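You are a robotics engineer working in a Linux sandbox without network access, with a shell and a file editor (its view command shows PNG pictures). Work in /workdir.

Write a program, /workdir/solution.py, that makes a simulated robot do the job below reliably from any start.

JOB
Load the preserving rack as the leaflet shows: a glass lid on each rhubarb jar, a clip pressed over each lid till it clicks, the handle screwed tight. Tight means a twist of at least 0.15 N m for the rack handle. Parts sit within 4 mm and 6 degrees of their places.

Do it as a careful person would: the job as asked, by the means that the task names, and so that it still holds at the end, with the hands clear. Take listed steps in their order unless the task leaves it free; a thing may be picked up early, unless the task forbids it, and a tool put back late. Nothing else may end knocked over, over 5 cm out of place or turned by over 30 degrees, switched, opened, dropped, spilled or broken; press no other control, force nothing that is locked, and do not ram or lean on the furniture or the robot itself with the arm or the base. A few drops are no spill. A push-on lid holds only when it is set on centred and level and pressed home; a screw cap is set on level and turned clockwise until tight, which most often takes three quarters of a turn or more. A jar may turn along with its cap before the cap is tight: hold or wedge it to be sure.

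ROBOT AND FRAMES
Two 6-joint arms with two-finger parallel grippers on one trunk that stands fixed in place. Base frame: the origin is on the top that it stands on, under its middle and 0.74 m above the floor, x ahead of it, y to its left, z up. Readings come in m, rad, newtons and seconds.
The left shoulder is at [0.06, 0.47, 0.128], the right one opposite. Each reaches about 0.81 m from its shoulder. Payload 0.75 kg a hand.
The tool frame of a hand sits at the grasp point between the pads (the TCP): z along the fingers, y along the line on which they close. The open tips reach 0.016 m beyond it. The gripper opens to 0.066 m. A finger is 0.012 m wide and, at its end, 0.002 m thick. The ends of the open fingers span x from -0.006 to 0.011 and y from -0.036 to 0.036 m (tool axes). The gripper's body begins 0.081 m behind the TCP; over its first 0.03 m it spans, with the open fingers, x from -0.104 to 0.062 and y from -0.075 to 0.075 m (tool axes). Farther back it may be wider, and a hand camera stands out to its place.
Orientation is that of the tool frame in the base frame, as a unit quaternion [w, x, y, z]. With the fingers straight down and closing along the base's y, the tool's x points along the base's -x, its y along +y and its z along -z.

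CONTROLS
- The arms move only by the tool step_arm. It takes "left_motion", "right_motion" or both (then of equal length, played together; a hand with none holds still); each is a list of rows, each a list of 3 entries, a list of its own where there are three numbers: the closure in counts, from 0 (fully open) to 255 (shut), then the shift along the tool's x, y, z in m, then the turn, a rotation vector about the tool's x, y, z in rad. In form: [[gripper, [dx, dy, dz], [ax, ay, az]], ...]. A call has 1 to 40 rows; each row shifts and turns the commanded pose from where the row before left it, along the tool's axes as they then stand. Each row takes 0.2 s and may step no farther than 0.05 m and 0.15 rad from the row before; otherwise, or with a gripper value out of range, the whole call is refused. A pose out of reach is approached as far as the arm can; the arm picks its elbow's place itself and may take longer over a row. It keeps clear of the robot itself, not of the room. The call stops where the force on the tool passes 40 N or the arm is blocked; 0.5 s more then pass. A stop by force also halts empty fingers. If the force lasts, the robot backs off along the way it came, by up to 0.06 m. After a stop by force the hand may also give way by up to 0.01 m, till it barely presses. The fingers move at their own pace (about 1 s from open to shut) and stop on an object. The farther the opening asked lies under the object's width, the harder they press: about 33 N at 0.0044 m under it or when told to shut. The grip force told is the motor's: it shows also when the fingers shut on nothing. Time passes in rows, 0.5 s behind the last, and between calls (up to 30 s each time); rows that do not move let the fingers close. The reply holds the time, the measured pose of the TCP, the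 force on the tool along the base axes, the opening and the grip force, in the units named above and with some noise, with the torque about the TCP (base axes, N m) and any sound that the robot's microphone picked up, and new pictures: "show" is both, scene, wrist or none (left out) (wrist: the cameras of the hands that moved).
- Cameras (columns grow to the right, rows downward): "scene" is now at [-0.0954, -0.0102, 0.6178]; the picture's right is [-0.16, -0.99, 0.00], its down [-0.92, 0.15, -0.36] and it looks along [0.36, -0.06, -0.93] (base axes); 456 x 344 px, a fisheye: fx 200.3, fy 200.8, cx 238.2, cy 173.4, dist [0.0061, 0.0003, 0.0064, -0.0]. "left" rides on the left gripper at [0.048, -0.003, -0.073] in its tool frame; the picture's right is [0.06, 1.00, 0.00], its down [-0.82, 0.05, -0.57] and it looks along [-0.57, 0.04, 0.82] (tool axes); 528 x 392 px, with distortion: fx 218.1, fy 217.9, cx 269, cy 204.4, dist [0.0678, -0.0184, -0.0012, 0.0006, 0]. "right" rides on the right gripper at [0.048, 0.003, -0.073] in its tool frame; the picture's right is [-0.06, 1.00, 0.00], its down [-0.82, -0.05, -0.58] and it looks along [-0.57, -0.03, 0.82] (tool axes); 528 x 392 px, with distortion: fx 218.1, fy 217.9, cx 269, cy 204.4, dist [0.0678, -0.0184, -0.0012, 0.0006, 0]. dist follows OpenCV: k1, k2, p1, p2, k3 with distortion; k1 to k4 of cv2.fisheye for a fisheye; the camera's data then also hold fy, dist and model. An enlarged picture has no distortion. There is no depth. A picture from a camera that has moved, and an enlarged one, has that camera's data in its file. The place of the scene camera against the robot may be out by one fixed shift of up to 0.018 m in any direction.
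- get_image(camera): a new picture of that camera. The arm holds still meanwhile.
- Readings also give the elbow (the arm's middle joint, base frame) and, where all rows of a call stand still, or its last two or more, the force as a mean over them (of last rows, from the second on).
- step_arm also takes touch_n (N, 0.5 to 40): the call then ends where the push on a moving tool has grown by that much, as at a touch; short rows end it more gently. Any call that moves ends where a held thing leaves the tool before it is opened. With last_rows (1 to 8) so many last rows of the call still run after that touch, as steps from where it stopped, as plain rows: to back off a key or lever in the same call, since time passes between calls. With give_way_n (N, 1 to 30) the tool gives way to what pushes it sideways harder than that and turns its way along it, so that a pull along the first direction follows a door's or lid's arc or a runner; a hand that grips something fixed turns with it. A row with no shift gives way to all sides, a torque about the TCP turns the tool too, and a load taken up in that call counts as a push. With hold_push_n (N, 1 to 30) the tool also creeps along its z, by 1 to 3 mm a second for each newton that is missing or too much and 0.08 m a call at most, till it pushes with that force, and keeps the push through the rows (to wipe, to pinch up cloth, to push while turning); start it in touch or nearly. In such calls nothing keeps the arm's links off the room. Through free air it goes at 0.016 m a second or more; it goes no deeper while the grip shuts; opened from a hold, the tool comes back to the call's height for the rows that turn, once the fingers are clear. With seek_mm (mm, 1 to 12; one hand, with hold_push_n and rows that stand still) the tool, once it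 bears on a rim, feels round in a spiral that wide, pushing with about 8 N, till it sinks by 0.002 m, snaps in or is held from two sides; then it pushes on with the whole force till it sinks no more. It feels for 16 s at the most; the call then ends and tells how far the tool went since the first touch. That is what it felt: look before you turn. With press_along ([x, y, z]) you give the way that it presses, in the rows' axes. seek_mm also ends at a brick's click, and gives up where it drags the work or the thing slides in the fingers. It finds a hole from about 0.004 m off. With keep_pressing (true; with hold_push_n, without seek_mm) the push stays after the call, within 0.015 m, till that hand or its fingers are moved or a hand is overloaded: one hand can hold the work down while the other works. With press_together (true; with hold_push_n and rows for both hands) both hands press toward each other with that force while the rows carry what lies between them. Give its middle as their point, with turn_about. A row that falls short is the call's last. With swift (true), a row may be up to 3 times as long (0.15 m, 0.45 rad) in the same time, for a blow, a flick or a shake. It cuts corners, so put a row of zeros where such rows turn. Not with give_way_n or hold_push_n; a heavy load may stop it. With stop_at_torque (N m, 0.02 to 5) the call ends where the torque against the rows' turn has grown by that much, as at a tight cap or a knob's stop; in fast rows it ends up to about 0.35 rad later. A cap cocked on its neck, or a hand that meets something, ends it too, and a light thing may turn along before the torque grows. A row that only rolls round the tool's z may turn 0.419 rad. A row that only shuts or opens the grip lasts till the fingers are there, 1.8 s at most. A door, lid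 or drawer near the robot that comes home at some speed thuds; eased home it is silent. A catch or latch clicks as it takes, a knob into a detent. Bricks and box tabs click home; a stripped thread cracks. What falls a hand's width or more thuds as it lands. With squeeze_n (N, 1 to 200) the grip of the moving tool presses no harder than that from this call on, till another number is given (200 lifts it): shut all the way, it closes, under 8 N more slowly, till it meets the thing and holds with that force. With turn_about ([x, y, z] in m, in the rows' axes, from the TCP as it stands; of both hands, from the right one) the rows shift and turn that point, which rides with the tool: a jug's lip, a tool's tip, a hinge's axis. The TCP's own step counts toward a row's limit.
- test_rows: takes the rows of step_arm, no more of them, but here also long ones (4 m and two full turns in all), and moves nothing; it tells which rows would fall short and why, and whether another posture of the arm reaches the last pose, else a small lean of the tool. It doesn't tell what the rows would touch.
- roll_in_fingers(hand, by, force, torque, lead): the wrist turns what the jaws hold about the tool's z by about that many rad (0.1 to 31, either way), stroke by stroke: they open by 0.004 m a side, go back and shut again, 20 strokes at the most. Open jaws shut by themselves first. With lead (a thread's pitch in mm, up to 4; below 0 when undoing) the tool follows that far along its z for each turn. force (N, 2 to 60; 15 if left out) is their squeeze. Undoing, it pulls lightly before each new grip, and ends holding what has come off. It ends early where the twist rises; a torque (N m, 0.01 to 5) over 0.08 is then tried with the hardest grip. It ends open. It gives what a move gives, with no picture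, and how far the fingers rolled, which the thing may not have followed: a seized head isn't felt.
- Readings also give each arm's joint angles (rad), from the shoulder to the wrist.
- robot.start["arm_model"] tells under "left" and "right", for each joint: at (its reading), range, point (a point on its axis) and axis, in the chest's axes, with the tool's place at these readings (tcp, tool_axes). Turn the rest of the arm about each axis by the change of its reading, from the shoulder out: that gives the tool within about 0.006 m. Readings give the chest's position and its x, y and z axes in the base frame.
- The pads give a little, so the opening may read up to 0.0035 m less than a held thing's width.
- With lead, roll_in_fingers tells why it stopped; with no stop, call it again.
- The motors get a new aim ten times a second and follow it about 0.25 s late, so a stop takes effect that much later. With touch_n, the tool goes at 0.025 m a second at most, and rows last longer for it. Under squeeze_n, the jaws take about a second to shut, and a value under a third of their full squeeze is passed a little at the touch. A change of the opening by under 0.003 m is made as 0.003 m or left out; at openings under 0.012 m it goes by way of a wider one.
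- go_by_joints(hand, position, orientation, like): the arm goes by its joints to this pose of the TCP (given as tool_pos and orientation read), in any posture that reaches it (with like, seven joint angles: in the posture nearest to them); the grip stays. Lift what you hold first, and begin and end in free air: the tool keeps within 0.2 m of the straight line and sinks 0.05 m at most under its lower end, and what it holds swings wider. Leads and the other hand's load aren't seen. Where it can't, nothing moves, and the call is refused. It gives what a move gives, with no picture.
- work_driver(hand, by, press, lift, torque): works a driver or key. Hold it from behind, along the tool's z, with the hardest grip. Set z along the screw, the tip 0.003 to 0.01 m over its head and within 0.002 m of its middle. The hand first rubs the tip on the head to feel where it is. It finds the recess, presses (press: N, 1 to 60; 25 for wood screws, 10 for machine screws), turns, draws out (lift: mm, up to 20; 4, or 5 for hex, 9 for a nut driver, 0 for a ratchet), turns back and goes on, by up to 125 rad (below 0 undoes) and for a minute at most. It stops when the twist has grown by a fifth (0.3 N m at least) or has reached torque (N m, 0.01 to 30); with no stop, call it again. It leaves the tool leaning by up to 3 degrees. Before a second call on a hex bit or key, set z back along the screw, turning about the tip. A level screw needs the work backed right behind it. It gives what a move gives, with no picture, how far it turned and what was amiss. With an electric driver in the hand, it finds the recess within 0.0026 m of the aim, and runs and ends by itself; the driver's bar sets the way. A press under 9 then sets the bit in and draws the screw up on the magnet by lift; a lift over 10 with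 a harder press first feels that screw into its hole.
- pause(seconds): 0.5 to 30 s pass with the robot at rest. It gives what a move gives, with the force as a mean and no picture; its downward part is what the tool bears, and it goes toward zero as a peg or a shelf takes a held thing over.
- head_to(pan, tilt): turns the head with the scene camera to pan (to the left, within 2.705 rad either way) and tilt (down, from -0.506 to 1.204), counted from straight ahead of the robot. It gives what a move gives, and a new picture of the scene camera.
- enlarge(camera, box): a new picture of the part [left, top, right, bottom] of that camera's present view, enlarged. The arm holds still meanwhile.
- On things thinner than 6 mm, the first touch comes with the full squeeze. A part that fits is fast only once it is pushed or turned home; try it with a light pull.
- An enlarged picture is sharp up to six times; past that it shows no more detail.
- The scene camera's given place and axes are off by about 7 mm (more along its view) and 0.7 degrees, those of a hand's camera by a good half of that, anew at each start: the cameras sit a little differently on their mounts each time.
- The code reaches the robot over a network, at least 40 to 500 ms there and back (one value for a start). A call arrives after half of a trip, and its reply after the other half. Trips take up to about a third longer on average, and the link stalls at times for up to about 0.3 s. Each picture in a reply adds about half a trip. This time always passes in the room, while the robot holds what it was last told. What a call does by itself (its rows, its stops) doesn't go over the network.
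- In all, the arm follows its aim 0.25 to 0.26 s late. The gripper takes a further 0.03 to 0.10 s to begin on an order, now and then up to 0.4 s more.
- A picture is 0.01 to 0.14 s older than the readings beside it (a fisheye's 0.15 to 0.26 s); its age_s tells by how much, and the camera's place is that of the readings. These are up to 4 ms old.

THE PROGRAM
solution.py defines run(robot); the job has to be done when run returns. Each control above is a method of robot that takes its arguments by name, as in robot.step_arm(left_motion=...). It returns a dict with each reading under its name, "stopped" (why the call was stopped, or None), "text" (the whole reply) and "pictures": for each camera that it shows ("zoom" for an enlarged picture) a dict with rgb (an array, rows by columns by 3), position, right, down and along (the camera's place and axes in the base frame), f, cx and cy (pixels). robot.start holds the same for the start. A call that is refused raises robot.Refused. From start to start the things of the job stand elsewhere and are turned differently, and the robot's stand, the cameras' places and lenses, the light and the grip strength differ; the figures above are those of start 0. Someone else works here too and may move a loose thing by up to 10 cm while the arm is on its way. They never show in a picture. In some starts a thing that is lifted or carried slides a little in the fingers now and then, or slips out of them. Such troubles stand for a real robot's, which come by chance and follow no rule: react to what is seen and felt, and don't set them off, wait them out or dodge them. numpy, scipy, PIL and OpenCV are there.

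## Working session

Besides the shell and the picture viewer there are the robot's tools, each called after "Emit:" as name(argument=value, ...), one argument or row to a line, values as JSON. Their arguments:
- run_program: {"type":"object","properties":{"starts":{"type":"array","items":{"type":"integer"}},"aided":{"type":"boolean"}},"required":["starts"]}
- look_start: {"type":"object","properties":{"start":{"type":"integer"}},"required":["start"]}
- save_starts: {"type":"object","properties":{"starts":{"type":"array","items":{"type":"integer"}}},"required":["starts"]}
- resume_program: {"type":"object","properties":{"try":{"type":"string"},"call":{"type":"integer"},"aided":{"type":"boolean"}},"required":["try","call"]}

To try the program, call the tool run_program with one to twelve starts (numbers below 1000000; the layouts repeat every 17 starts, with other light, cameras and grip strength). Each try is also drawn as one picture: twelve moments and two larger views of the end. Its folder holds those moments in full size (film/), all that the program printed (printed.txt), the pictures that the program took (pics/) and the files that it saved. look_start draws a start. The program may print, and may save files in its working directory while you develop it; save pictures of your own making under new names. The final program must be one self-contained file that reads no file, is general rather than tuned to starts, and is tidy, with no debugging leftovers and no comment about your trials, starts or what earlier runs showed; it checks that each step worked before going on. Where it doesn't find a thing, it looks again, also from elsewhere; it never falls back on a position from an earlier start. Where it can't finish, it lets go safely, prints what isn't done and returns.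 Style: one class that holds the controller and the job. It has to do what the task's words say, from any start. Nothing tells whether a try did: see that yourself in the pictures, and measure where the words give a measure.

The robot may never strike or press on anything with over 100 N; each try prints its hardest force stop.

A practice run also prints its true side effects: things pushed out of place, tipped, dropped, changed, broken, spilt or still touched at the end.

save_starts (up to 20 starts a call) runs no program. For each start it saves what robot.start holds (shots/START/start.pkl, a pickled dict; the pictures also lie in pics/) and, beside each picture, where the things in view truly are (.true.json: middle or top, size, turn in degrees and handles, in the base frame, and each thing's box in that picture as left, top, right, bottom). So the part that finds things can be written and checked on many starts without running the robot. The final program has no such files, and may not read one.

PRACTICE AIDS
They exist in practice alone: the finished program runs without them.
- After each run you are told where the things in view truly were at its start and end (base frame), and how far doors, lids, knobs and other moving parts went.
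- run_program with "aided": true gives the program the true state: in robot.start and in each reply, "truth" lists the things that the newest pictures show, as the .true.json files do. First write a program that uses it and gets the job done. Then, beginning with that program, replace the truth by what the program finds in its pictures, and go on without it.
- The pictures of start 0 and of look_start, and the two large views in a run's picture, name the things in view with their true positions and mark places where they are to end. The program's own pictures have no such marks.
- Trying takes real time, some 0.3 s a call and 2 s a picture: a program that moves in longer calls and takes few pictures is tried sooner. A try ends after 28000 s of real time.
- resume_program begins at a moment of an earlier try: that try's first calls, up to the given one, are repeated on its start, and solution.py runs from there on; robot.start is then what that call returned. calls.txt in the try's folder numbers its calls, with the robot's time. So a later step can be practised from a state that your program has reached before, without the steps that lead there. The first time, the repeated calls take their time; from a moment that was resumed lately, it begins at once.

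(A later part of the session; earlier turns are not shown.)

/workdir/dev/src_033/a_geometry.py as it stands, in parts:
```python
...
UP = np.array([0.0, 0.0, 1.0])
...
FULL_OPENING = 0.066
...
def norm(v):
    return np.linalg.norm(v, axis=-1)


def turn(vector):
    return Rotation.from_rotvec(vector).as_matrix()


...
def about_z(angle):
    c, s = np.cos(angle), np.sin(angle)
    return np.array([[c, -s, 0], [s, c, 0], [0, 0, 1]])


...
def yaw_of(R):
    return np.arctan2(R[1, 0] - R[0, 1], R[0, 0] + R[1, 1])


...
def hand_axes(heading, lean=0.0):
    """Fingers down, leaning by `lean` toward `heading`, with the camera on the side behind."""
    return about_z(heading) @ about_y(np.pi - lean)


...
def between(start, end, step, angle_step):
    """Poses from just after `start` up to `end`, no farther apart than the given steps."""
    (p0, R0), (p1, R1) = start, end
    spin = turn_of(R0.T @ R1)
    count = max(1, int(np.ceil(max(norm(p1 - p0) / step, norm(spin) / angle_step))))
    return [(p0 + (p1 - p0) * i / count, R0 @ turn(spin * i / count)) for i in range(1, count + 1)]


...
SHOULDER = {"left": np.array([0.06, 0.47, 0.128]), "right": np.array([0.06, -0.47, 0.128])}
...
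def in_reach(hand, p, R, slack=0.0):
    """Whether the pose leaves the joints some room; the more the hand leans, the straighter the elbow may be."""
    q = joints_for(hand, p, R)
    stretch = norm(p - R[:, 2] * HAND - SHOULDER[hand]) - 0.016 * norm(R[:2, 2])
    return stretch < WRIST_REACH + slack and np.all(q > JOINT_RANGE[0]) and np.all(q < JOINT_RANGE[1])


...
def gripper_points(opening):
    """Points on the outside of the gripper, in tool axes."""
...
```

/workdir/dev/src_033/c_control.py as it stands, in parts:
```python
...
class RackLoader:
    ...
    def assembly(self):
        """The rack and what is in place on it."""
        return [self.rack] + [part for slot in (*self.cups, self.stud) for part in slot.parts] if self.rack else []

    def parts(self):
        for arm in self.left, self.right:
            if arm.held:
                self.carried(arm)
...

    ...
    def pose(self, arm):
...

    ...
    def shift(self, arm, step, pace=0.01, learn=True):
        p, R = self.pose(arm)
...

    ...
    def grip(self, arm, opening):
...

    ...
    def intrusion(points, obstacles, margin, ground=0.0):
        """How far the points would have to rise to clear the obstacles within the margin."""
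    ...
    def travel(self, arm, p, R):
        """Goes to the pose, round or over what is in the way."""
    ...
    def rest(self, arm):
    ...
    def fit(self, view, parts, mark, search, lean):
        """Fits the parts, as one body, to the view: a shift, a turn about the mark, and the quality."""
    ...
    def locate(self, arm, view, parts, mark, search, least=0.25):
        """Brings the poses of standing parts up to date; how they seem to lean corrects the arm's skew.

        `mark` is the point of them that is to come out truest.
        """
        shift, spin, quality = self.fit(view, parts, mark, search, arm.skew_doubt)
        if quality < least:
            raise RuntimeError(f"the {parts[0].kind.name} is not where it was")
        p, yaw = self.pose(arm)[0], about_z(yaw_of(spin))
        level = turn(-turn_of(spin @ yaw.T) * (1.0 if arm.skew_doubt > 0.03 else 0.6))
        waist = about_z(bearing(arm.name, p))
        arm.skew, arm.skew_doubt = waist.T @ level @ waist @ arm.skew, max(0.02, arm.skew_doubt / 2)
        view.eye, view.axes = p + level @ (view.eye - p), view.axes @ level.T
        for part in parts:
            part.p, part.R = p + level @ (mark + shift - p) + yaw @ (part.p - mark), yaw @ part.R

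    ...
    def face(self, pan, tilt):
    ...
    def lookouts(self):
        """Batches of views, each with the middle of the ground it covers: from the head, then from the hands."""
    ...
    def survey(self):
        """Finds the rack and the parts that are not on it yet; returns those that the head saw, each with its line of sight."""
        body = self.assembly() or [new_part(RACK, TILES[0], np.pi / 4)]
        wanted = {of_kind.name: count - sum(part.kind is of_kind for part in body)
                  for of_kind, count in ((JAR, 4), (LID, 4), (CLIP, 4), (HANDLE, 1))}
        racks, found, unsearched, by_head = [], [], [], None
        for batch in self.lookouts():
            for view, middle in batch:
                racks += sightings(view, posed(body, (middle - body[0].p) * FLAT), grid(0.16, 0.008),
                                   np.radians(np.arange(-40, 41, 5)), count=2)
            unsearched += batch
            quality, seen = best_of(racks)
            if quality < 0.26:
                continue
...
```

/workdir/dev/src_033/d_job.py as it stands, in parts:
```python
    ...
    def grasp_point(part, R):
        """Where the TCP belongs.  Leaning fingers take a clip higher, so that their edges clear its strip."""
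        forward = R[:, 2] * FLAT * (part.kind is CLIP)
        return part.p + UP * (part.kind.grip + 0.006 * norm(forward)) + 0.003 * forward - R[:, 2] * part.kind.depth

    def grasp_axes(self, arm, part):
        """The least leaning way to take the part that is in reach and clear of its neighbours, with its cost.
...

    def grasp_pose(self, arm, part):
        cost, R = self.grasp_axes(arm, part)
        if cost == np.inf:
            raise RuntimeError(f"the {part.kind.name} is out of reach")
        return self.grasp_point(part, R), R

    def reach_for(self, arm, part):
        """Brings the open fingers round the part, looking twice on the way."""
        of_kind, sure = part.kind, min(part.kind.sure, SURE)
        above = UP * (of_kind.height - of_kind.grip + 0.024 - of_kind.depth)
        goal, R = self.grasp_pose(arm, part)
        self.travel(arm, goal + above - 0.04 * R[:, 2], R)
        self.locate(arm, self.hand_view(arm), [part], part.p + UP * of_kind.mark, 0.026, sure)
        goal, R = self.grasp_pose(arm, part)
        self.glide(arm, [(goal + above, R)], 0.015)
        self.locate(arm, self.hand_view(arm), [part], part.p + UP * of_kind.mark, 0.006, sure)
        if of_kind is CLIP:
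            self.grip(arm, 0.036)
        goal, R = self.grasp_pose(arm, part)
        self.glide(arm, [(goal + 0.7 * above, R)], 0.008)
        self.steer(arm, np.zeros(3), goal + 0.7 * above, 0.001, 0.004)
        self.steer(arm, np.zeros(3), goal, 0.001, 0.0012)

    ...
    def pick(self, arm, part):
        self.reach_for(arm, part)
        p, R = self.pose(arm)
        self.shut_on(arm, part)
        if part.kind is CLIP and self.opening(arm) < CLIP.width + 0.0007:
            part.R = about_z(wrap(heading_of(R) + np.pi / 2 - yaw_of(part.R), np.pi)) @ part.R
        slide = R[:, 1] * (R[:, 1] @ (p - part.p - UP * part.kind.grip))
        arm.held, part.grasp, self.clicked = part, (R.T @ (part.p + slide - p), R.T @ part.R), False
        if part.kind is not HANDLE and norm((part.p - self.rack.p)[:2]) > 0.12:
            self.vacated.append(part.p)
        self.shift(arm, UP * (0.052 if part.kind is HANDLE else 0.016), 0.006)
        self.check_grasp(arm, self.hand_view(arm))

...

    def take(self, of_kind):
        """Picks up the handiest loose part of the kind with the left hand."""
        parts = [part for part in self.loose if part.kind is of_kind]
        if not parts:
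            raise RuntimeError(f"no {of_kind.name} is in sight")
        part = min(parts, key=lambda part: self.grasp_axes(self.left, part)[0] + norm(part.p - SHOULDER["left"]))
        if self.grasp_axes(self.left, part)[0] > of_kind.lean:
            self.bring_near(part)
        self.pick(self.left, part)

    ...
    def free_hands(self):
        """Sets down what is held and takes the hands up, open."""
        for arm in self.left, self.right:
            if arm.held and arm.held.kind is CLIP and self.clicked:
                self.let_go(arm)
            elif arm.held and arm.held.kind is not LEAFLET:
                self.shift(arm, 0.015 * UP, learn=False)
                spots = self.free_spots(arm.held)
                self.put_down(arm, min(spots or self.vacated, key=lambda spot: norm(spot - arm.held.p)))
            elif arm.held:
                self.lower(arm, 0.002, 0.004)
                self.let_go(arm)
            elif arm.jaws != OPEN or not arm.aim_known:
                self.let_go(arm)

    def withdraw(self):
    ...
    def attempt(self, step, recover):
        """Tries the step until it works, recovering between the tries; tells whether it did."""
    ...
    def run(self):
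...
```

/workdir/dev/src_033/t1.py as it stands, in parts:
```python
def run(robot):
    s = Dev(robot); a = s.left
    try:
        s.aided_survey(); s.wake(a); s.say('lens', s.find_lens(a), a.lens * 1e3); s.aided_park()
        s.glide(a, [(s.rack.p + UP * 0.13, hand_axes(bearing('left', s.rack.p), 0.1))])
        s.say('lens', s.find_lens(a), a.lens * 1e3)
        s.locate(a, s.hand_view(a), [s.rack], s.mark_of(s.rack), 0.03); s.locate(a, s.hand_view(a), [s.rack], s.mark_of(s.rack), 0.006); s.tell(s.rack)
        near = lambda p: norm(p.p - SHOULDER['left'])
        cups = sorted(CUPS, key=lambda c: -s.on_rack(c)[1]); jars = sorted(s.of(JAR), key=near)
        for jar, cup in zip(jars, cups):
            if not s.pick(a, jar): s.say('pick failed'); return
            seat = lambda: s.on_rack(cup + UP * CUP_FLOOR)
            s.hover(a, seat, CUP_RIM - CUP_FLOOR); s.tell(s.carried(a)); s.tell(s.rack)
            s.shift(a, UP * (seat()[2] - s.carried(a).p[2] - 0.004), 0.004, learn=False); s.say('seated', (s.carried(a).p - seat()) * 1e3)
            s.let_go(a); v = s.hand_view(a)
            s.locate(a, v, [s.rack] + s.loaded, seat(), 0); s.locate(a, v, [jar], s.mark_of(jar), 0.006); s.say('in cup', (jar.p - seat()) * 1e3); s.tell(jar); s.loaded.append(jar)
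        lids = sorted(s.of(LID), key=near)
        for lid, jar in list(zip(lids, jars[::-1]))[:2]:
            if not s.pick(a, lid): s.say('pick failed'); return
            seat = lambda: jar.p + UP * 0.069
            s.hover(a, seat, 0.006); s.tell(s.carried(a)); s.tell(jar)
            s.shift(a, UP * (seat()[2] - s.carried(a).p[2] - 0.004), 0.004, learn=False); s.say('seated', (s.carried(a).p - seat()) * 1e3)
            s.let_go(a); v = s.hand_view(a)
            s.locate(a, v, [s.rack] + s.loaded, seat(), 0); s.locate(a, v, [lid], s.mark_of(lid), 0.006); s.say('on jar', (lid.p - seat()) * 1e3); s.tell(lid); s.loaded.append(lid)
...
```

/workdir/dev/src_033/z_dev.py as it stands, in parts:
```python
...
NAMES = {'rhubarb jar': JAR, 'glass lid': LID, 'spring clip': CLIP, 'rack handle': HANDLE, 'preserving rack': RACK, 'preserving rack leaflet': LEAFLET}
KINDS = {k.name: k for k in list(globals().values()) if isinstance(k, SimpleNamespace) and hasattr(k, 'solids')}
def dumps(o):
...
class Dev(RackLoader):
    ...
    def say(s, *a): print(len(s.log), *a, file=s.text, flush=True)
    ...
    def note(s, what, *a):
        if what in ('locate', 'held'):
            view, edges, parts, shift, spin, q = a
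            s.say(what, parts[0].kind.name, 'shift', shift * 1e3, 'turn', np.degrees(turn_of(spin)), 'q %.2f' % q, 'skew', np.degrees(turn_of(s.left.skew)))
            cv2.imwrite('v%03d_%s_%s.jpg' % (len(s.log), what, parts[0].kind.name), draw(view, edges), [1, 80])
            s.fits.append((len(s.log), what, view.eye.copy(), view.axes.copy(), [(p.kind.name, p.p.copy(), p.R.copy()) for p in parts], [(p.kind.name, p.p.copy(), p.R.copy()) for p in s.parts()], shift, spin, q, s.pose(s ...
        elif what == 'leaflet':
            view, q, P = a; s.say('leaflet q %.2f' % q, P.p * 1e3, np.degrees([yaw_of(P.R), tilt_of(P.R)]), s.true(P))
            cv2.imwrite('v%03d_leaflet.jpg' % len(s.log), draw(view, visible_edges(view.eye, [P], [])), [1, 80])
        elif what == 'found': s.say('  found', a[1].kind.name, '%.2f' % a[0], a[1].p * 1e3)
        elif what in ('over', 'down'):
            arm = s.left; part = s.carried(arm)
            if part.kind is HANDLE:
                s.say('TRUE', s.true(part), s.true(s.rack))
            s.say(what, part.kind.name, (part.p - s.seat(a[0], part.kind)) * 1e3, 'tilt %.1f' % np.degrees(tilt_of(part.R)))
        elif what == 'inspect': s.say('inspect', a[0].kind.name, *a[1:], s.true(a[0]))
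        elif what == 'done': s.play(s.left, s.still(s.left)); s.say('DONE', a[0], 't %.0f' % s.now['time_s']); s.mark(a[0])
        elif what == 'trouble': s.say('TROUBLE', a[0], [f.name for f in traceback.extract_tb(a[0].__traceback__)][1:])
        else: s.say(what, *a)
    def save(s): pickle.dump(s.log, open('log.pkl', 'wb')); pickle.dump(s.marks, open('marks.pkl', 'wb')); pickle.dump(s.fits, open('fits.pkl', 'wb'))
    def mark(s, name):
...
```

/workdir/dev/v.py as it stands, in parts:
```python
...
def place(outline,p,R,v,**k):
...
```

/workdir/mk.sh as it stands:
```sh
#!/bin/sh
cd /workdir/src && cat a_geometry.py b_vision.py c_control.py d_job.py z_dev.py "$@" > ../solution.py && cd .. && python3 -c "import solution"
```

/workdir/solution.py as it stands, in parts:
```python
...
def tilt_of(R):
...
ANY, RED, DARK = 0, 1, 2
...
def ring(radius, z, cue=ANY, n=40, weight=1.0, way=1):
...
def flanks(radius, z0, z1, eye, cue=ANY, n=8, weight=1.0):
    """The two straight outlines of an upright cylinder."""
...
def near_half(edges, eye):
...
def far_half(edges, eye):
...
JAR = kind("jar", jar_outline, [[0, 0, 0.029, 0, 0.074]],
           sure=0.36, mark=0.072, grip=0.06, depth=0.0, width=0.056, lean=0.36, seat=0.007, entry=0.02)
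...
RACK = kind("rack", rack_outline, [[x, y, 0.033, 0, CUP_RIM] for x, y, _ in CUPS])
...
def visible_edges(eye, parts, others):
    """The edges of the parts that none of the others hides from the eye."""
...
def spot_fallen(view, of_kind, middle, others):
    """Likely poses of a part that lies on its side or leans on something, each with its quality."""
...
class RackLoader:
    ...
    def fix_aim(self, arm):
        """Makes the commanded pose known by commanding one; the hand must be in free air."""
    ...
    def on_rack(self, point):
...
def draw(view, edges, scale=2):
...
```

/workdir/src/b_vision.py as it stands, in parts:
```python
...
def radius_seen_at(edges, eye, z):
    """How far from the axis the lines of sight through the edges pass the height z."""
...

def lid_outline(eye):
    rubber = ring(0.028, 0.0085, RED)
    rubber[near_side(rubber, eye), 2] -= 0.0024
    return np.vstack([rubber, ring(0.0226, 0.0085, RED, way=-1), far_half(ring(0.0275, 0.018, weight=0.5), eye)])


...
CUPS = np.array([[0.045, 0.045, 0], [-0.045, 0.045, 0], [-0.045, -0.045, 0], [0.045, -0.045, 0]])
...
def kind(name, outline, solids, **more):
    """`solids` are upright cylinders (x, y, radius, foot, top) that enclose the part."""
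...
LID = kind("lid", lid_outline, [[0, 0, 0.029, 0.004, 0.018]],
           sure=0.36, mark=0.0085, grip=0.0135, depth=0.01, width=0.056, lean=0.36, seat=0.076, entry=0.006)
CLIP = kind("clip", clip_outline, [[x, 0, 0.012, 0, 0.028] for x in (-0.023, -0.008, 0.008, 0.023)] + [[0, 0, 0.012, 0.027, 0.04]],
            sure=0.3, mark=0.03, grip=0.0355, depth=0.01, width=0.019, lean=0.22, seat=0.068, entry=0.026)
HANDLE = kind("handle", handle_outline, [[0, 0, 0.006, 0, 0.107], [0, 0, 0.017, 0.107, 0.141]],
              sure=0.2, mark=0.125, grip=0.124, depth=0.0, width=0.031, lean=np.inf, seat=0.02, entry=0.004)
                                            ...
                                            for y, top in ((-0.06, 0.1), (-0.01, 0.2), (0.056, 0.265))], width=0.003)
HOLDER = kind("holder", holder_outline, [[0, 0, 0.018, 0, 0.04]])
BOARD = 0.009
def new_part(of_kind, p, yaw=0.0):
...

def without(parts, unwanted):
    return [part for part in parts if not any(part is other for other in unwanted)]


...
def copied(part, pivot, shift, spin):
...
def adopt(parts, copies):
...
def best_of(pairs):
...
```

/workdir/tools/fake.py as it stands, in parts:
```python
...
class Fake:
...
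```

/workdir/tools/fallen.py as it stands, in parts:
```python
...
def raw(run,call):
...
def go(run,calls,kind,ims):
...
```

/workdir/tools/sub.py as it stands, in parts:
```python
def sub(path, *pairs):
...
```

```bash
cd /workdir; cat > /tmp/t.py <<'E'
import sys,time; sys.path.insert(0,'/workdir/tools')
from fallen import *
from solution import *
from types import SimpleNamespace as N
def fallen_jar_outline(eye):
    foot, top = ring(0.0251, 0.0059, RED, n=32), ring(0.0245, 0.0641, RED, n=32, way=-1)
    ends = [far_half(end, eye) if beyond else near_half(end, eye) for end, beyond in ((foot, eye[2] < 0.0059), (top, eye[2] > 0.0641))]
    if eye[2] < 0.0059: ends[0][:,3:6]*=-1
    if eye[2] > 0.0641: ends[1][:,3:6]*=-1
    return np.vstack([*ends, flanks(0.0251, 0.008, 0.06, eye, RED, n=14), flanks(0.0276, 0.004, 0.06, eye, weight=0.5),
                      ring(0.028, 0.075, n=32, weight=0.5), near_half(ring(0.0276, 0.001, n=32, weight=0.5), eye)])
K=N(**{**S.JAR.__dict__,'outline':fallen_jar_outline})
ims=[];go('033_start136',range(211,220),K,ims)
out=[i for _,i in sorted(ims,key=lambda x:-x[0])[:2]]
for call in (224,235):
    v=raw('033_start136',call)
    F=sorted(S.spot_fallen(v,K,np.array([.3,0,0]),[]),key=lambda f:-f[0]); print(*['%.2f %s t%.0f h%.0f |'%(q,P.p*1e3,np.degrees(S.tilt_of(P.R)),np.degrees(np.arctan2(P.R[1,2],P.R[0,2]))) for q,P in F[:4]])
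    out.append(cv2.resize(S.draw(v,S.visible_edges(v.eye,[F[0][1]],[]),3)[:700,:1100][:,100:800],(700,700)))
cv2.imwrite('/workdir/view/a.png',cv2.resize(np.vstack([np.hstack(out[:2]),np.hstack(out[2:])]),None,fx=.8,fy=.8))
E
python3 /tmp/t.py
```

```text
0 5s 0.19 [ -56. -362.   34.] t62 h61 | 0.17 [ 244. -320.   33.] t59 h69 | 0.15 [  2. -98.  36.] t96 h91 |
1 5s 0.39 [278.   2.  37.] t58 h40 | 0.27 [260. 146.  36.] t90 h10 | 0.25 [242.  79.  31.] t96 h-44 |
2 5s 0.17 [ 11. 299.  32.] t53 h106 | 0.17 [ 46. 351.  33.] t87 h-171 | 0.17 [ 42. 346.  34.] t59 h-162 |
3 5s 0.22 [ 543. -399.   33.] t93 h-132 | 0.19 [ 523. -383.   34.] t91 h-129 | 0.18 [ 503. -413.   36.] t91 h-42 |
4 5s 0.43 [283.   2.  29.] t56 h41 | 0.40 [348.  39.  32.] t104 h-147 | 0.34 [331.  29.  30.] t62 h-161 |
5 5s 0.29 [346. 191.  32.] t90 h25 | 0.27 [411. 218.  32.] t94 h-166 | 0.25 [299. 184.  31.] t103 h-78 |
6 5s 0.22 [ 538. -395.   34.] t93 h-131 | 0.14 [ 675. -120.   32.] t61 h-174 | 0.13 [ 657. -136.   33.] t61 h-175 |
7 5s 0.25 [535. 201.  28.] t49 h-171 | 0.23 [599. 136.  29.] t51 h-178 | 0.22 [650. 206.  31.] t54 h-174 |
8 4s 0.25 [583. 278.  31.] t52 h-151 | 0.24 [669. 223.  32.] t54 h-152 | 0.24 [647. 213.  32.] t53 h-158 |
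0.46 [283. -12.  18.] t59 h37 | 0.31 [438.  99.  35.] t46 h149 | 0.29 [335.  16.  35.] t107 h-152 | 0.25 [276.  -8.  27.] t82 h23 |
0.48 [286. -10.  23.] t52 h44 | 0.25 [452. 114.  39.] t56 h-173 | 0.23 [455. 107.  38.] t86 h172 | 0.22 [336.  13.  32.] t63 h-172 |
```

View /workdir/view/a.png

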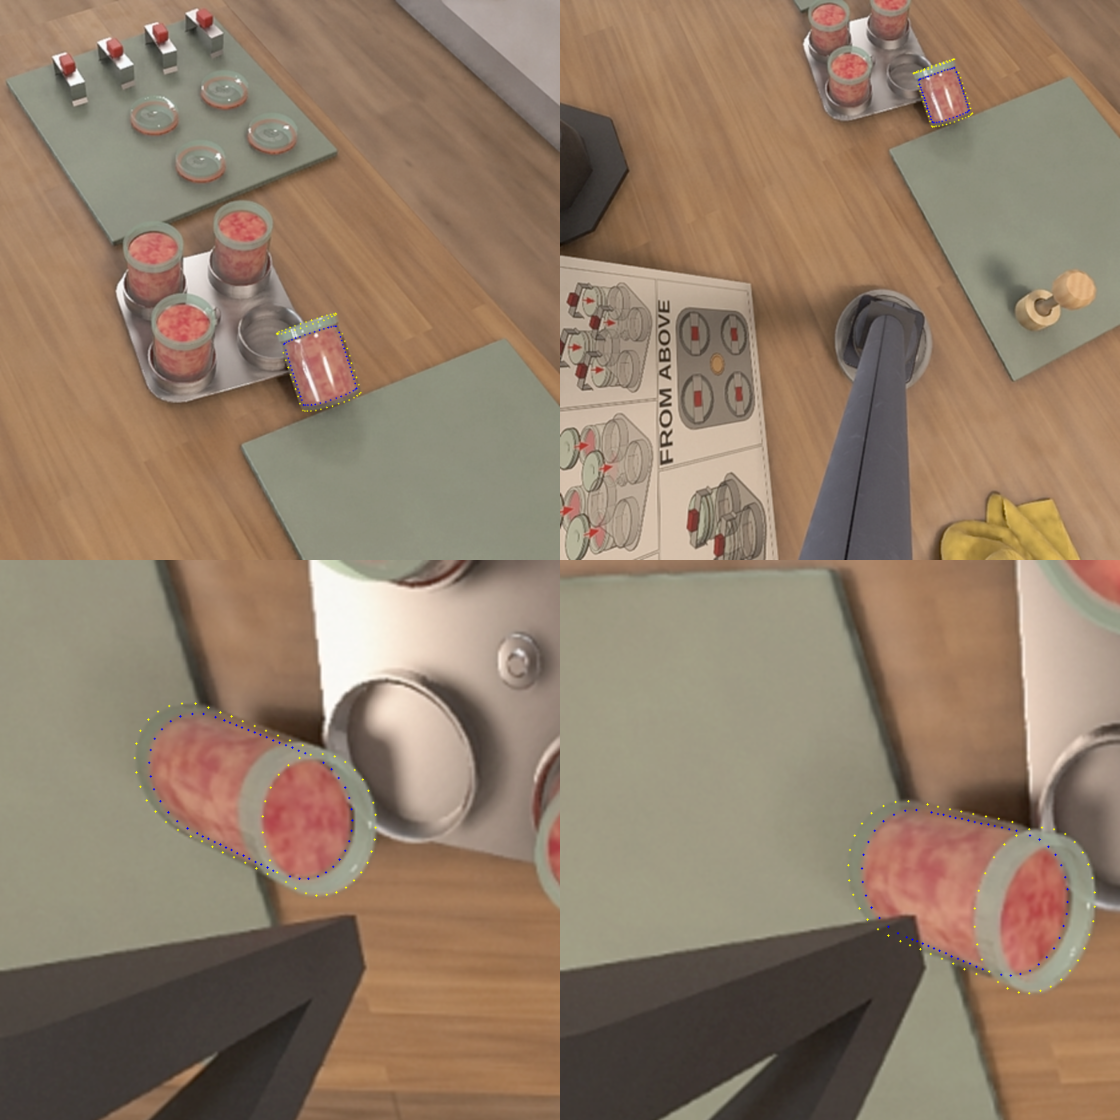

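```bash
cd /workdir/src; python3 - <<'E'
import sys
sys.path.insert(0,'../tools')
from sub import sub
sub('b_vision.py',
'''def lid_outline(eye):''','''def fallen_jar_outline(eye):
    """The red fruit from any side, and the pale band that tells the jar's mouth from its foot."""
    foot = far_half(ring(0.0251, 0.0059, RED, way=-1), eye) if eye[2] < 0.0059 else near_half(ring(0.0251, 0.0059, RED), eye)
    mouth = ring(0.0241, 0.075, RED, n=24)
    return np.vstack([foot, near_half(ring(0.028, 0.0669, RED, way=-1), eye), ring(0.028, 0.075, n=24, weight=0.5),
                      mouth[(radius_seen_at(mouth, eye, 0.0641) < 0.0251) & (eye[2] > 0.075)],
                      flanks(0.0251, 0.008, 0.058, eye, RED, n=14), flanks(0.0276, 0.004, 0.075, eye, weight=0.5)])


def lid_outline(eye):''',
'''HOLDER = kind(''','''FALLEN = {"jar": SimpleNamespace(**{**vars(JAR), "outline": fallen_jar_outline, "mark": 0.055, "grip": 0.055}),
          "clip": SimpleNamespace(**{**vars(CLIP), "depth": 0.013})}
HOLDER = kind(''',
'''def without(parts''','''def is_fallen(part):
    return tilt_of(part.R) > 0.4


def without(parts''')
sub('c_control.py',
'''        shift, spin, quality = self.fit(view, parts, mark, search, arm.skew_doubt)
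        if quality < least:
            raise RuntimeError(f"the {parts[0].kind.name} is not where it was")
''','''        shift, spin, quality = self.fit(view, parts, mark, search, 0.1 if is_fallen(parts[0]) else arm.skew_doubt)
        if quality < least:
            raise RuntimeError(f"the {parts[0].kind.name} is not where it was")
        if is_fallen(parts[0]):
            return adopt(parts, [copied(part, mark, shift, spin) for part in parts])
''',
'''        """Brings the poses of standing parts up to date; how they seem to lean corrects the arm's skew.
''','''        """Brings the poses of the parts up to date; how standing ones seem to lean corrects the arm's skew.
''',
'''        wanted = {of_kind.name: count - sum(part.kind is of_kind for part in body)
                  for of_kind, count in ((JAR, 4), (LID, 4), (CLIP, 4), (HANDLE, 1))}
''','''        wanted = {of_kind.name: lacking(of_kind, body) for of_kind in (JAR, LID, CLIP, HANDLE)}
''')
sub('b_vision.py','''def without(parts''','''def lacking(of_kind, parts):
    """How many of the kind the job needs besides these parts."""
    return (1 if of_kind is HANDLE else len(CUPS)) - sum(part.kind is of_kind for part in parts)


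def without(parts''')
sub('d_job.py',
'''        return part.p + UP * (part.kind.grip + 0.006''','''        return part.p + part.R[:, 2] * (part.kind.grip + 0.006''',
'''    def grasp_pose(self, arm, part):
        cost, R = self.grasp_axes(arm, part)
''','''    def righting_axes(self, arm, part):
        """The way to take a fallen part that leaves the hand least leaning once the part is upright, with its cost."""
        top, obstacles, options = np.arctan2(part.R[1, 2], part.R[0, 2]), self.obstacles(but=part), [(np.inf, None)]
        for lean in np.radians(np.arange(-40, 51, 5)):
            R, left_over = hand_axes(top + np.pi * (lean >= 0), lean), tilt_of(part.R) - abs(lean)
            p = self.grasp_point(part, R)
            if left_over < (0.95 if lean >= 0 else 1.15) and in_reach(arm.name, p, R) and in_reach(arm.name, p + 0.025 * UP, R):
                jam = self.intrusion(p + gripper_points(FULL_OPENING) @ R.T, obstacles, 0.006)
                options.append((abs(left_over) + 60 * max(jam, 0), R))
        return min(options, key=lambda option: option[0])

    def grasp_pose(self, arm, part):
        cost, R = self.righting_axes(arm, part) if is_fallen(part) else self.grasp_axes(arm, part)
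''',
'''[part], part.p + UP * of_kind.mark, 0.026, sure)''','''[part], part.p + part.R[:, 2] * of_kind.mark, 0.026, sure)''',
'''[part], part.p + UP * of_kind.mark, 0.006, sure)
        if of_kind is CLIP:''','''[part], part.p + part.R[:, 2] * of_kind.mark, 0.006, sure)
        if of_kind.width < 0.02:''',
'''(p - part.p - UP * part.kind.grip))''','''(p - part.p - part.R[:, 2] * part.kind.grip))''',
'''        if part.kind is not HANDLE and norm((part.p''','''        if part.kind is not HANDLE and not is_fallen(part) and norm((part.p''',
'''    def take(self, of_kind):
        """Picks up the handiest loose part of the kind with the left hand."""
''','''    def stand_up(self, of_kind):
        """Looks for a part that has toppled, and sets it upright on a free place."""
        self.withdraw()
        for batch in self.lookouts():
            quality, part = best_of(pair for view, middle in batch
                                    for pair in spot_fallen(view, FALLEN[of_kind.name], middle, self.parts()))
            self.note("fallen", quality, part)
            if quality > 0.36:
                arm = min((self.left, self.right), key=lambda arm: self.righting_axes(arm, part)[0])
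                self.pick(arm, part)
                self.free_hands()
                self.rest(self.right)
                return self.loose.append(new_part(of_kind, part.p, yaw_of(part.R)))

    def take(self, of_kind):
        """Picks up the handiest loose part of the kind with the left hand."""
        if of_kind.name in FALLEN and lacking(of_kind, self.assembly() + self.loose) > 0:
            self.stand_up(of_kind)
''',
'''key=lambda spot: norm(spot - arm.held.p)))''','''key=lambda spot: norm(spot - arm.held.p) + norm(spot - SHOULDER[arm.name])))''')
sub('z_dev.py',
'''        elif what == 'found':''','''        elif what == 'fallen':
            P = a[1]; s.say('fallen', P.kind.name, 'q %.2f' % a[0], (P.p + P.R[:, 2] * P.kind.height / 2) * 1e3, 'tilt, top', np.degrees([tilt_of(P.R), np.arctan2(P.R[1, 2], P.R[0, 2])]), s.lying())
        elif what == 'found':''',
'''    def save(s)''','''    def lying(s): return [(t['name'], t['centre'], t['tilt'], t['yaw']) for t in s.truth if t['name'] in NAMES and t['tilt'] > 12]
    def topple(s, rng):
        arm = s.left; part = arm.held; obst = s.obstacles()
        for _ in range(20000):
            home = np.array([.27, -.03, 0]) if part.kind is JAR else np.array([.53, .22, 0])
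            foot = home + np.r_[rng.uniform(-.1, .1, 2), .012 + part.kind.solids[0, 2] * .7 + (.01 if part.kind is CLIP else 0)]
            Rp = about_z(rng.uniform(-3.14, 3.14)) @ turn([.8 if part.kind is JAR else .6, 0, 0]) @ about_z(rng.uniform(-3.14, 3.14) if part.kind is JAR else rng.choice([0, np.pi]))
            R = Rp @ part.grasp[1].T; p = foot - R @ part.grasp[0]
            if np.all(norm(obst[:, :2] - foot[:2]) > obst[:, 2] + .04) and all(in_reach('left', *q) for q in between(s.pose(arm), (p, R), .03, .1)) and s.intrusion(p + gripper_points(.066) @ R.T, obst, .01, BOARD) < -.006 and abs(Rp[:, 2] @ R[:, 1]) < .3 + abs(part.grasp[1][1, 2]) and abs(R[2, 1]) < .25: break
        s.travel(arm, p, R); s.say('TOPPLE', part.kind.name, foot * 1e3, np.degrees(np.arctan2(Rp[1, 2], Rp[0, 2])))
        arm.held = None; s.grip(arm, FULL_OPENING); s.shift(arm, .03 * UP, learn=False)
    def save(s)''',
'''KINDS = {k.name: k for k in list(globals().values()) if isinstance(k, SimpleNamespace) and hasattr(k, 'solids')}''',
'''KINDS = {k.name: k for k in list(globals().values()) if isinstance(k, SimpleNamespace) and hasattr(k, 'solids')}''',
'''        if not T: return \'\'''','''        if not T: return \'\'''')
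open('t8.py','w').write('''def run(robot):
    s = Dev(robot); rng = np.random.default_rng(int(abs(robot.start['truth'][0]['centre'][0]) * 1e5) + int(robot.start['pictures']['scene']['rgb'].sum()) % 1000)
    def drop(k): s.take(k); s.topple(rng)
    def once(step):
        try: step(); return True
        except (RuntimeError, robot.Refused) as e: s.note('trouble', e); print(e)
    try:
        if all(s.attempt(step, s.withdraw) for step in (s.get_ready, s.park_leaflet, s.take_stock)):
            for k in JAR, CLIP:
                if not s.attempt(partial(drop, k), s.take_stock): continue
                once(s.take_stock); s.say('LYING', s.lying(), lacking(k, s.loose))
                if lacking(k, s.loose): once(partial(s.stand_up, k))
                once(s.withdraw); s.face(0.3, 1.05); s.say('AFTER', k.name, s.lying()); print(k.name, 'still lying:', s.lying())
                if k is JAR: once(s.take_stock)
    finally: s.save()
''')
E
cd ..; ./mk.sh t8.py; cat > /tmp/t.py <<'E'
import sys,time; sys.path.insert(0,'/workdir/tools')
from fallen import *
K=S.FALLEN['jar']
ims=[];go('033_start136',range(211,220),K,ims)
for call in (224,235):
    v=raw('033_start136',call)
    F=sorted(S.spot_fallen(v,K,np.array([.3,0,0]),[]),key=lambda f:-f[0]); print(*['%.2f %s t%.0f h%.0f |'%(q,P.p*1e3,np.degrees(S.tilt_of(P.R)),np.degrees(np.arctan2(P.R[1,2],P.R[0,2]))) for q,P in F[:4]])
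E
python3 /tmp/t.py; cat tools/fake.py | head -50
```

```text
0 6s 0.17 [ 184. -333.   37.] t93 h-136 | 0.16 [ 17. -90.  31.] t81 h104 | 0.15 [  51. -132.   33.] t92 h-31 |
1 6s 0.41 [279.   2.  35.] t56 h41 | 0.28 [240.  83.  28.] t91 h-46 | 0.28 [264. 154.  33.] t55 h-23 |
2 7s 0.20 [ 43. 353.  33.] t95 h-169 | 0.19 [ 11. 294.  33.] t87 h98 | 0.16 [ 10. 297.  31.] t67 h100 |
3 8s 0.18 [ 367. -114.   33.] t66 h42 | 0.18 [ 547. -400.   31.] t89 h-130 | 0.16 [ 289. -279.   34.] t90 h-138 |
4 9s 0.46 [282.   2.  31.] t56 h41 | 0.38 [276.  -1.  30.] t79 h33 | 0.26 [390. 121.  32.] t89 h10 |
5 7s 0.33 [383. 214.  32.] t89 h-138 | 0.32 [335. 197.  35.] t92 h14 | 0.24 [335. 185.  33.] t64 h27 |
6 6s 0.16 [ 547. -402.   33.] t88 h-133 | 0.14 [ 668. -128.   32.] t92 h45 | 0.13 [ 595. -201.   32.] t93 h43 |
7 6s 0.22 [603. 136.  25.] t50 h-176 | 0.22 [650. 206.  32.] t54 h-176 | 0.21 [534. 126.  31.] t88 h11 |
8 7s 0.23 [583. 279.  31.] t53 h-148 | 0.22 [646. 214.  33.] t54 h-154 | 0.21 [588. 192.  30.] t87 h16 |
0.54 [285.  -9.  22.] t56 h40 | 0.27 [433. 102.  43.] t62 h149 | 0.23 [279.  -7.  28.] t76 h26 | 0.22 [344.  18.  32.] t90 h-160 |
0.52 [285. -11.  23.] t56 h40 | 0.32 [338.  17.  40.] t112 h-146 | 0.25 [434. 115.  34.] t95 h-13 | 0.24 [334.  10.  28.] t53 h-178 |
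"""kinematic stand-in for the robot, to catch exceptions before a real try"""
import sys,pickle,copy,os,json,numpy as np
sys.path.insert(0,'/workdir'); import solution as S
from scipy.spatial.transform import Rotation
class Fake:
    Refused=type('R',(Exception,),{})
    def __init__(s,n):
        s.start=pickle.load(open(f'/workdir/shots/{n}/start.pkl','rb')); s.start['truth']=json.load(open(f'/workdir/shots/{n}/pics/000_scene.true.json'))['things']; s.r=dict(s.start); s.P={}; s.t=0; s.screw=0
        for h in('left','right'):
            w,x,y,z=s.r[h+'_orientation']; s.P[h]=(np.array(s.r[h+'_tool_pos']),Rotation.from_quat([x,y,z,w]).as_matrix())
        s.P0=dict(s.P); s.bad=[]
    def reply(s,text=''):
        r=dict(s.r); r.update(stopped=None,text=text,pictures={},time_s=s.t); r['left_wrist_torque']=[0,0,np.clip(s.screw-24,.05,.6)]
        for h,(p,R) in s.P.items():
            x,y,z,w=Rotation.from_matrix(R).as_quat(); r[h+'_tool_pos']=p.tolist(); r[h+'_orientation']=[w,x,y,z]
            r[h+'_joint angles']=np.insert(S.joints_for(h,p,R)*([-1,1,1,-1,1,-1] if h=='left' else 1),2,0).tolist()
        return r
    def go_by_joints(s,hand,position,orientation): s.P[hand]=(np.array(position),s.P[hand][1]); return s.reply()
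    def step_arm(s,**k):
        for h in s.P:
            for g,d,w in k.get(h+'_motion',[]):
                assert np.linalg.norm(d)<=.05 and (np.linalg.norm(w)<=.15 or not np.any(d) and abs(w[2])<=.419)
                p,R=s.P[h]; s.P[h]=(p+R@d,R@S.turn(w)); s.r[h+"_opening"]=s.width if g==255 else .066*(1-g/255); s.t+=.2
                if g==255 and not np.any(d): s.screw+=w[2]
                if not S.in_reach(h,*s.P[h]): s.bad.append((round(s.t),h,s.P[h][0].round(2),S.joints_for(h,*s.P[h]).round(1)))
        s.t+=.7
        return s.reply('heard: snap' if 'hold_push_n' in k else '')
    def head_to(s,**k): return s.reply()
    def enlarge(s,camera,box): return dict(text="",stopped=None,pictures={"zoom":s.get_image(camera)['pictures'][camera]})
    def get_image(s,camera):
        pic=dict(s.start['pictures'][camera])
        if camera in s.P:
            p0,R0=s.P0[camera]; p,R=s.P[camera]; M=R@R0.T; pic['position']=p+M@(pic['position']-p0)
            for k in('right','down','along'): pic[k]=M@pic[k]
        return dict(text='',stopped=None,pictures={camera:pic})
if __name__=='__main__':
    os.makedirs('/tmp/fake',exist_ok=True); os.chdir('/tmp/fake'); C=S.RackLoader
    F=Fake(sys.argv[1]); F.width=.003; S.joint_lag=lambda h,q:(np.zeros(6),np.zeros(6))
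    def wrapm(name,before=None,after=None):
        f=getattr(C,name)
        def g(s,*a,**k):
            x=before(s,*a) if before else None; r=f(s,*a,**k)
            return after(s,x,r) if after else r
        setattr(C,name,g)
    wrapm('shut_on',lambda s,arm,part:setattr(F,'width',part.kind.width))
    wrapm('fit',None,lambda s,x,r:(np.zeros(3),np.eye(3),.5))
    def keep(s,*a): return [(p,p.p) for p in s.loose]
    def back(s,x,r):
        for p,v in x: p.p=v
    wrapm('locate_held',lambda s,arm,v:(arm.held,arm.held.grasp),lambda s,x,r:setattr(x[0],'grasp',x[1]) or True)
```

```bash
cd /workdir; sed -n 50,80p tools/fake.py; cat > tools/fake2.py <<'E'
"""kinematics of standing parts up, for random fallen poses"""
import sys; sys.path.insert(0,'/workdir/tools')
from fake import *
from solution import *
os.makedirs('/tmp/fake',exist_ok=True); os.chdir('/tmp/fake')
S.joint_lag=lambda h,q:(np.zeros(6),np.zeros(6))
class T(S.RackLoader):
    def note(s,*a): pass
    def fit(s,*a): return np.zeros(3),np.eye(3),.5
    def locate_held(s,*a): return True
    def hand_view(s,arm): return SimpleNamespace(eye=np.zeros(3),axes=np.eye(3))
    def lookouts(s): yield [(None,None)]
    def shut_on(s,arm,part): s.robot.width=part.kind.width; super().shut_on(arm,part)
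rng=np.random.default_rng(1)
for kind,home in ((JAR,[.27,-.06,0]),(CLIP,[.53,.22,0])):
  for i in range(int(sys.argv[1])):
    F=Fake(3); s=T(F); s.rack=new_part(RACK,[.36,.12,0],.6)
    for cup in s.cups[:4 if kind is CLIP else 2]: cup.parts=[new_part(JAR,s.on_rack(cup.point))]
    s.vacated=[np.array(v) for v in ([.17,-.12,.009],[.26,-.06,.009],[.6,.14,.009],[.54,.2,.009],[.6,.27,.009])[:2 if kind is JAR else 5]]
    while True:
        p=home+np.r_[rng.uniform(-.1,.1,2),kind.solids[0,2]]; a=rng.uniform(-3.14,3.14); R=about_z(a+np.pi/2)@turn([np.pi/2,0,0])
        if norm((p+R[:,2]*kind.grip-s.rack.p)[:2])>.12: break
    P=SimpleNamespace(kind=FALLEN[kind.name],p=p,R=R); S.spot_fallen=lambda *a:[(.5,P)]
    try:
        s.fix_aim(s.left); s.fix_aim(s.right); s.withdraw(); F.bad=[]; c=[round(s.righting_axes(arm,P)[0],1) for arm in(s.left,s.right)]; s.stand_up(kind); res='ok'
    except RuntimeError as e: res=str(e)
    print(kind.name,(p*100).round(),round(np.degrees(a)),[float(x) for x in c],res,len(F.bad),*(F.bad[len(F.bad)//2][1:] if F.bad else ()))
E
timeout 560 python3 tools/fake2.py 14
```

```text
    wrapm('locate_held',lambda s,arm,v:(arm.held,arm.held.grasp),lambda s,x,r:setattr(x[0],'grasp',x[1]) or True)
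    N={'rhubarb jar':S.JAR,'glass lid':S.LID,'spring clip':S.CLIP,'rack handle':S.HANDLE,'preserving rack':S.RACK}
    def survey(s):
        P=[S.new_part(N[t['name']],[*t['centre'][:2],t['foot_top_z'][0]],np.radians(t['yaw'])) for t in F.start['truth'] if t['name'] in N]
        s.rack=[p for p in P if p.kind is S.RACK][0]; s.loose=S.without(P,[s.rack]); s.loose+=[S.new_part(S.HOLDER,p.p) for p in P if p.kind is S.HANDLE]; return [(p,p.p-[0,0,.6]) for p in s.loose]
    if len(sys.argv)>2: wrapm('survey',None,lambda s,x,r:survey(s))
    else: C.survey=survey
    fl=C.find_leaflet; C.find_leaflet=lambda s: s.leaflet or fl(s)
    S.run(F); print('time',F.t,len(F.bad),'rows out of reach',F.bad[::max(1,len(F.bad)//8)])
jar [27.  3.  3.] -128 [1.0, 0.7] ok 0
jar [ 36. -10.   3.] -28 [inf, 0.7] ok 0
jar [34. -8.  3.] 18 [inf, inf] the jar is out of reach 0
jar [18. -1.  3.] 14 [1.4, 1.4] ok 0
jar [24. -0.  3.] -71 [inf, 0.7] ok 0
jar [ 26. -13.   3.] -35 [inf, 0.7] ok 0
jar [ 21. -11.   3.] 90 [0.7, 0.9] ok 4 left [ 0.3 -0.1  0.1] [-0.9  1.1  0.5 -0.7  1.8 -1.4]
jar [23. -6.  3.] 173 [0.7, 0.7] ok 4 left [ 0.3 -0.1  0.1] [-0.9  1.1  0.5 -0.7  1.8 -1.4]
jar [36. -2.  3.] 15 [inf, inf] the jar is out of reach 0
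jar [ 23. -13.   3.] 169 [0.7, 0.7] ok 4 left [ 0.3 -0.1  0.1] [-0.9  1.1  0.5 -0.7  1.8 -1.4]
jar [ 27. -14.   3.] 44 [0.7, 1.0] ok 4 left [ 0.3 -0.1  0.1] [-0.9  1.1  0.5 -0.7  1.8 -1.4]
jar [33. -4.  3.] 150 [0.7, 0.7] ok 4 left [ 0.3 -0.1  0.1] [-0.9  1.1  0.5 -0.7  1.8 -1.4]
jar [18. -5.  3.] -15 [inf, 0.7] ok 0
jar [18. -3.  3.] 127 [0.7, 0.9] ok 4 left [ 0.3 -0.1  0.1] [-0.9  1.1  0.5 -0.7  1.8 -1.4]
clip [55. 17.  1.] 122 [0.7, inf] ok 0
clip [53. 22.  1.] 91 [0.7, inf] ok 0
clip [46. 28.  1.] 66 [0.7, inf] ok 0
clip [59. 16.  1.] 109 [0.7, inf] ok 0
clip [60. 30.  1.] -10 [inf, inf] the clip is out of reach 0
clip [48. 12.  1.] 52 [0.7, inf] ok 6 left [0.4 0.2 0.1] [-0.3  0.6  1.3 -0.7  1.6 -3.1]
clip [57. 29.  1.] -78 [inf, inf] the clip is out of reach 0
clip [47. 25.  1.] 110 [0.7, inf] ok 0
clip [62. 15.  1.] -6 [inf, inf] the clip is out of reach 0
clip [61. 20.  1.] 32 [inf, inf] the clip is out of reach 0
clip [43. 25.  1.] 151 [inf, inf] the clip is out of reach 0
clip [60. 30.  1.] 58 [inf, inf] the clip is out of reach 0
clip [48. 27.  1.] -104 [2.4, inf] ok 0
clip [60. 13.  1.] 117 [0.7, inf] ok 0
```

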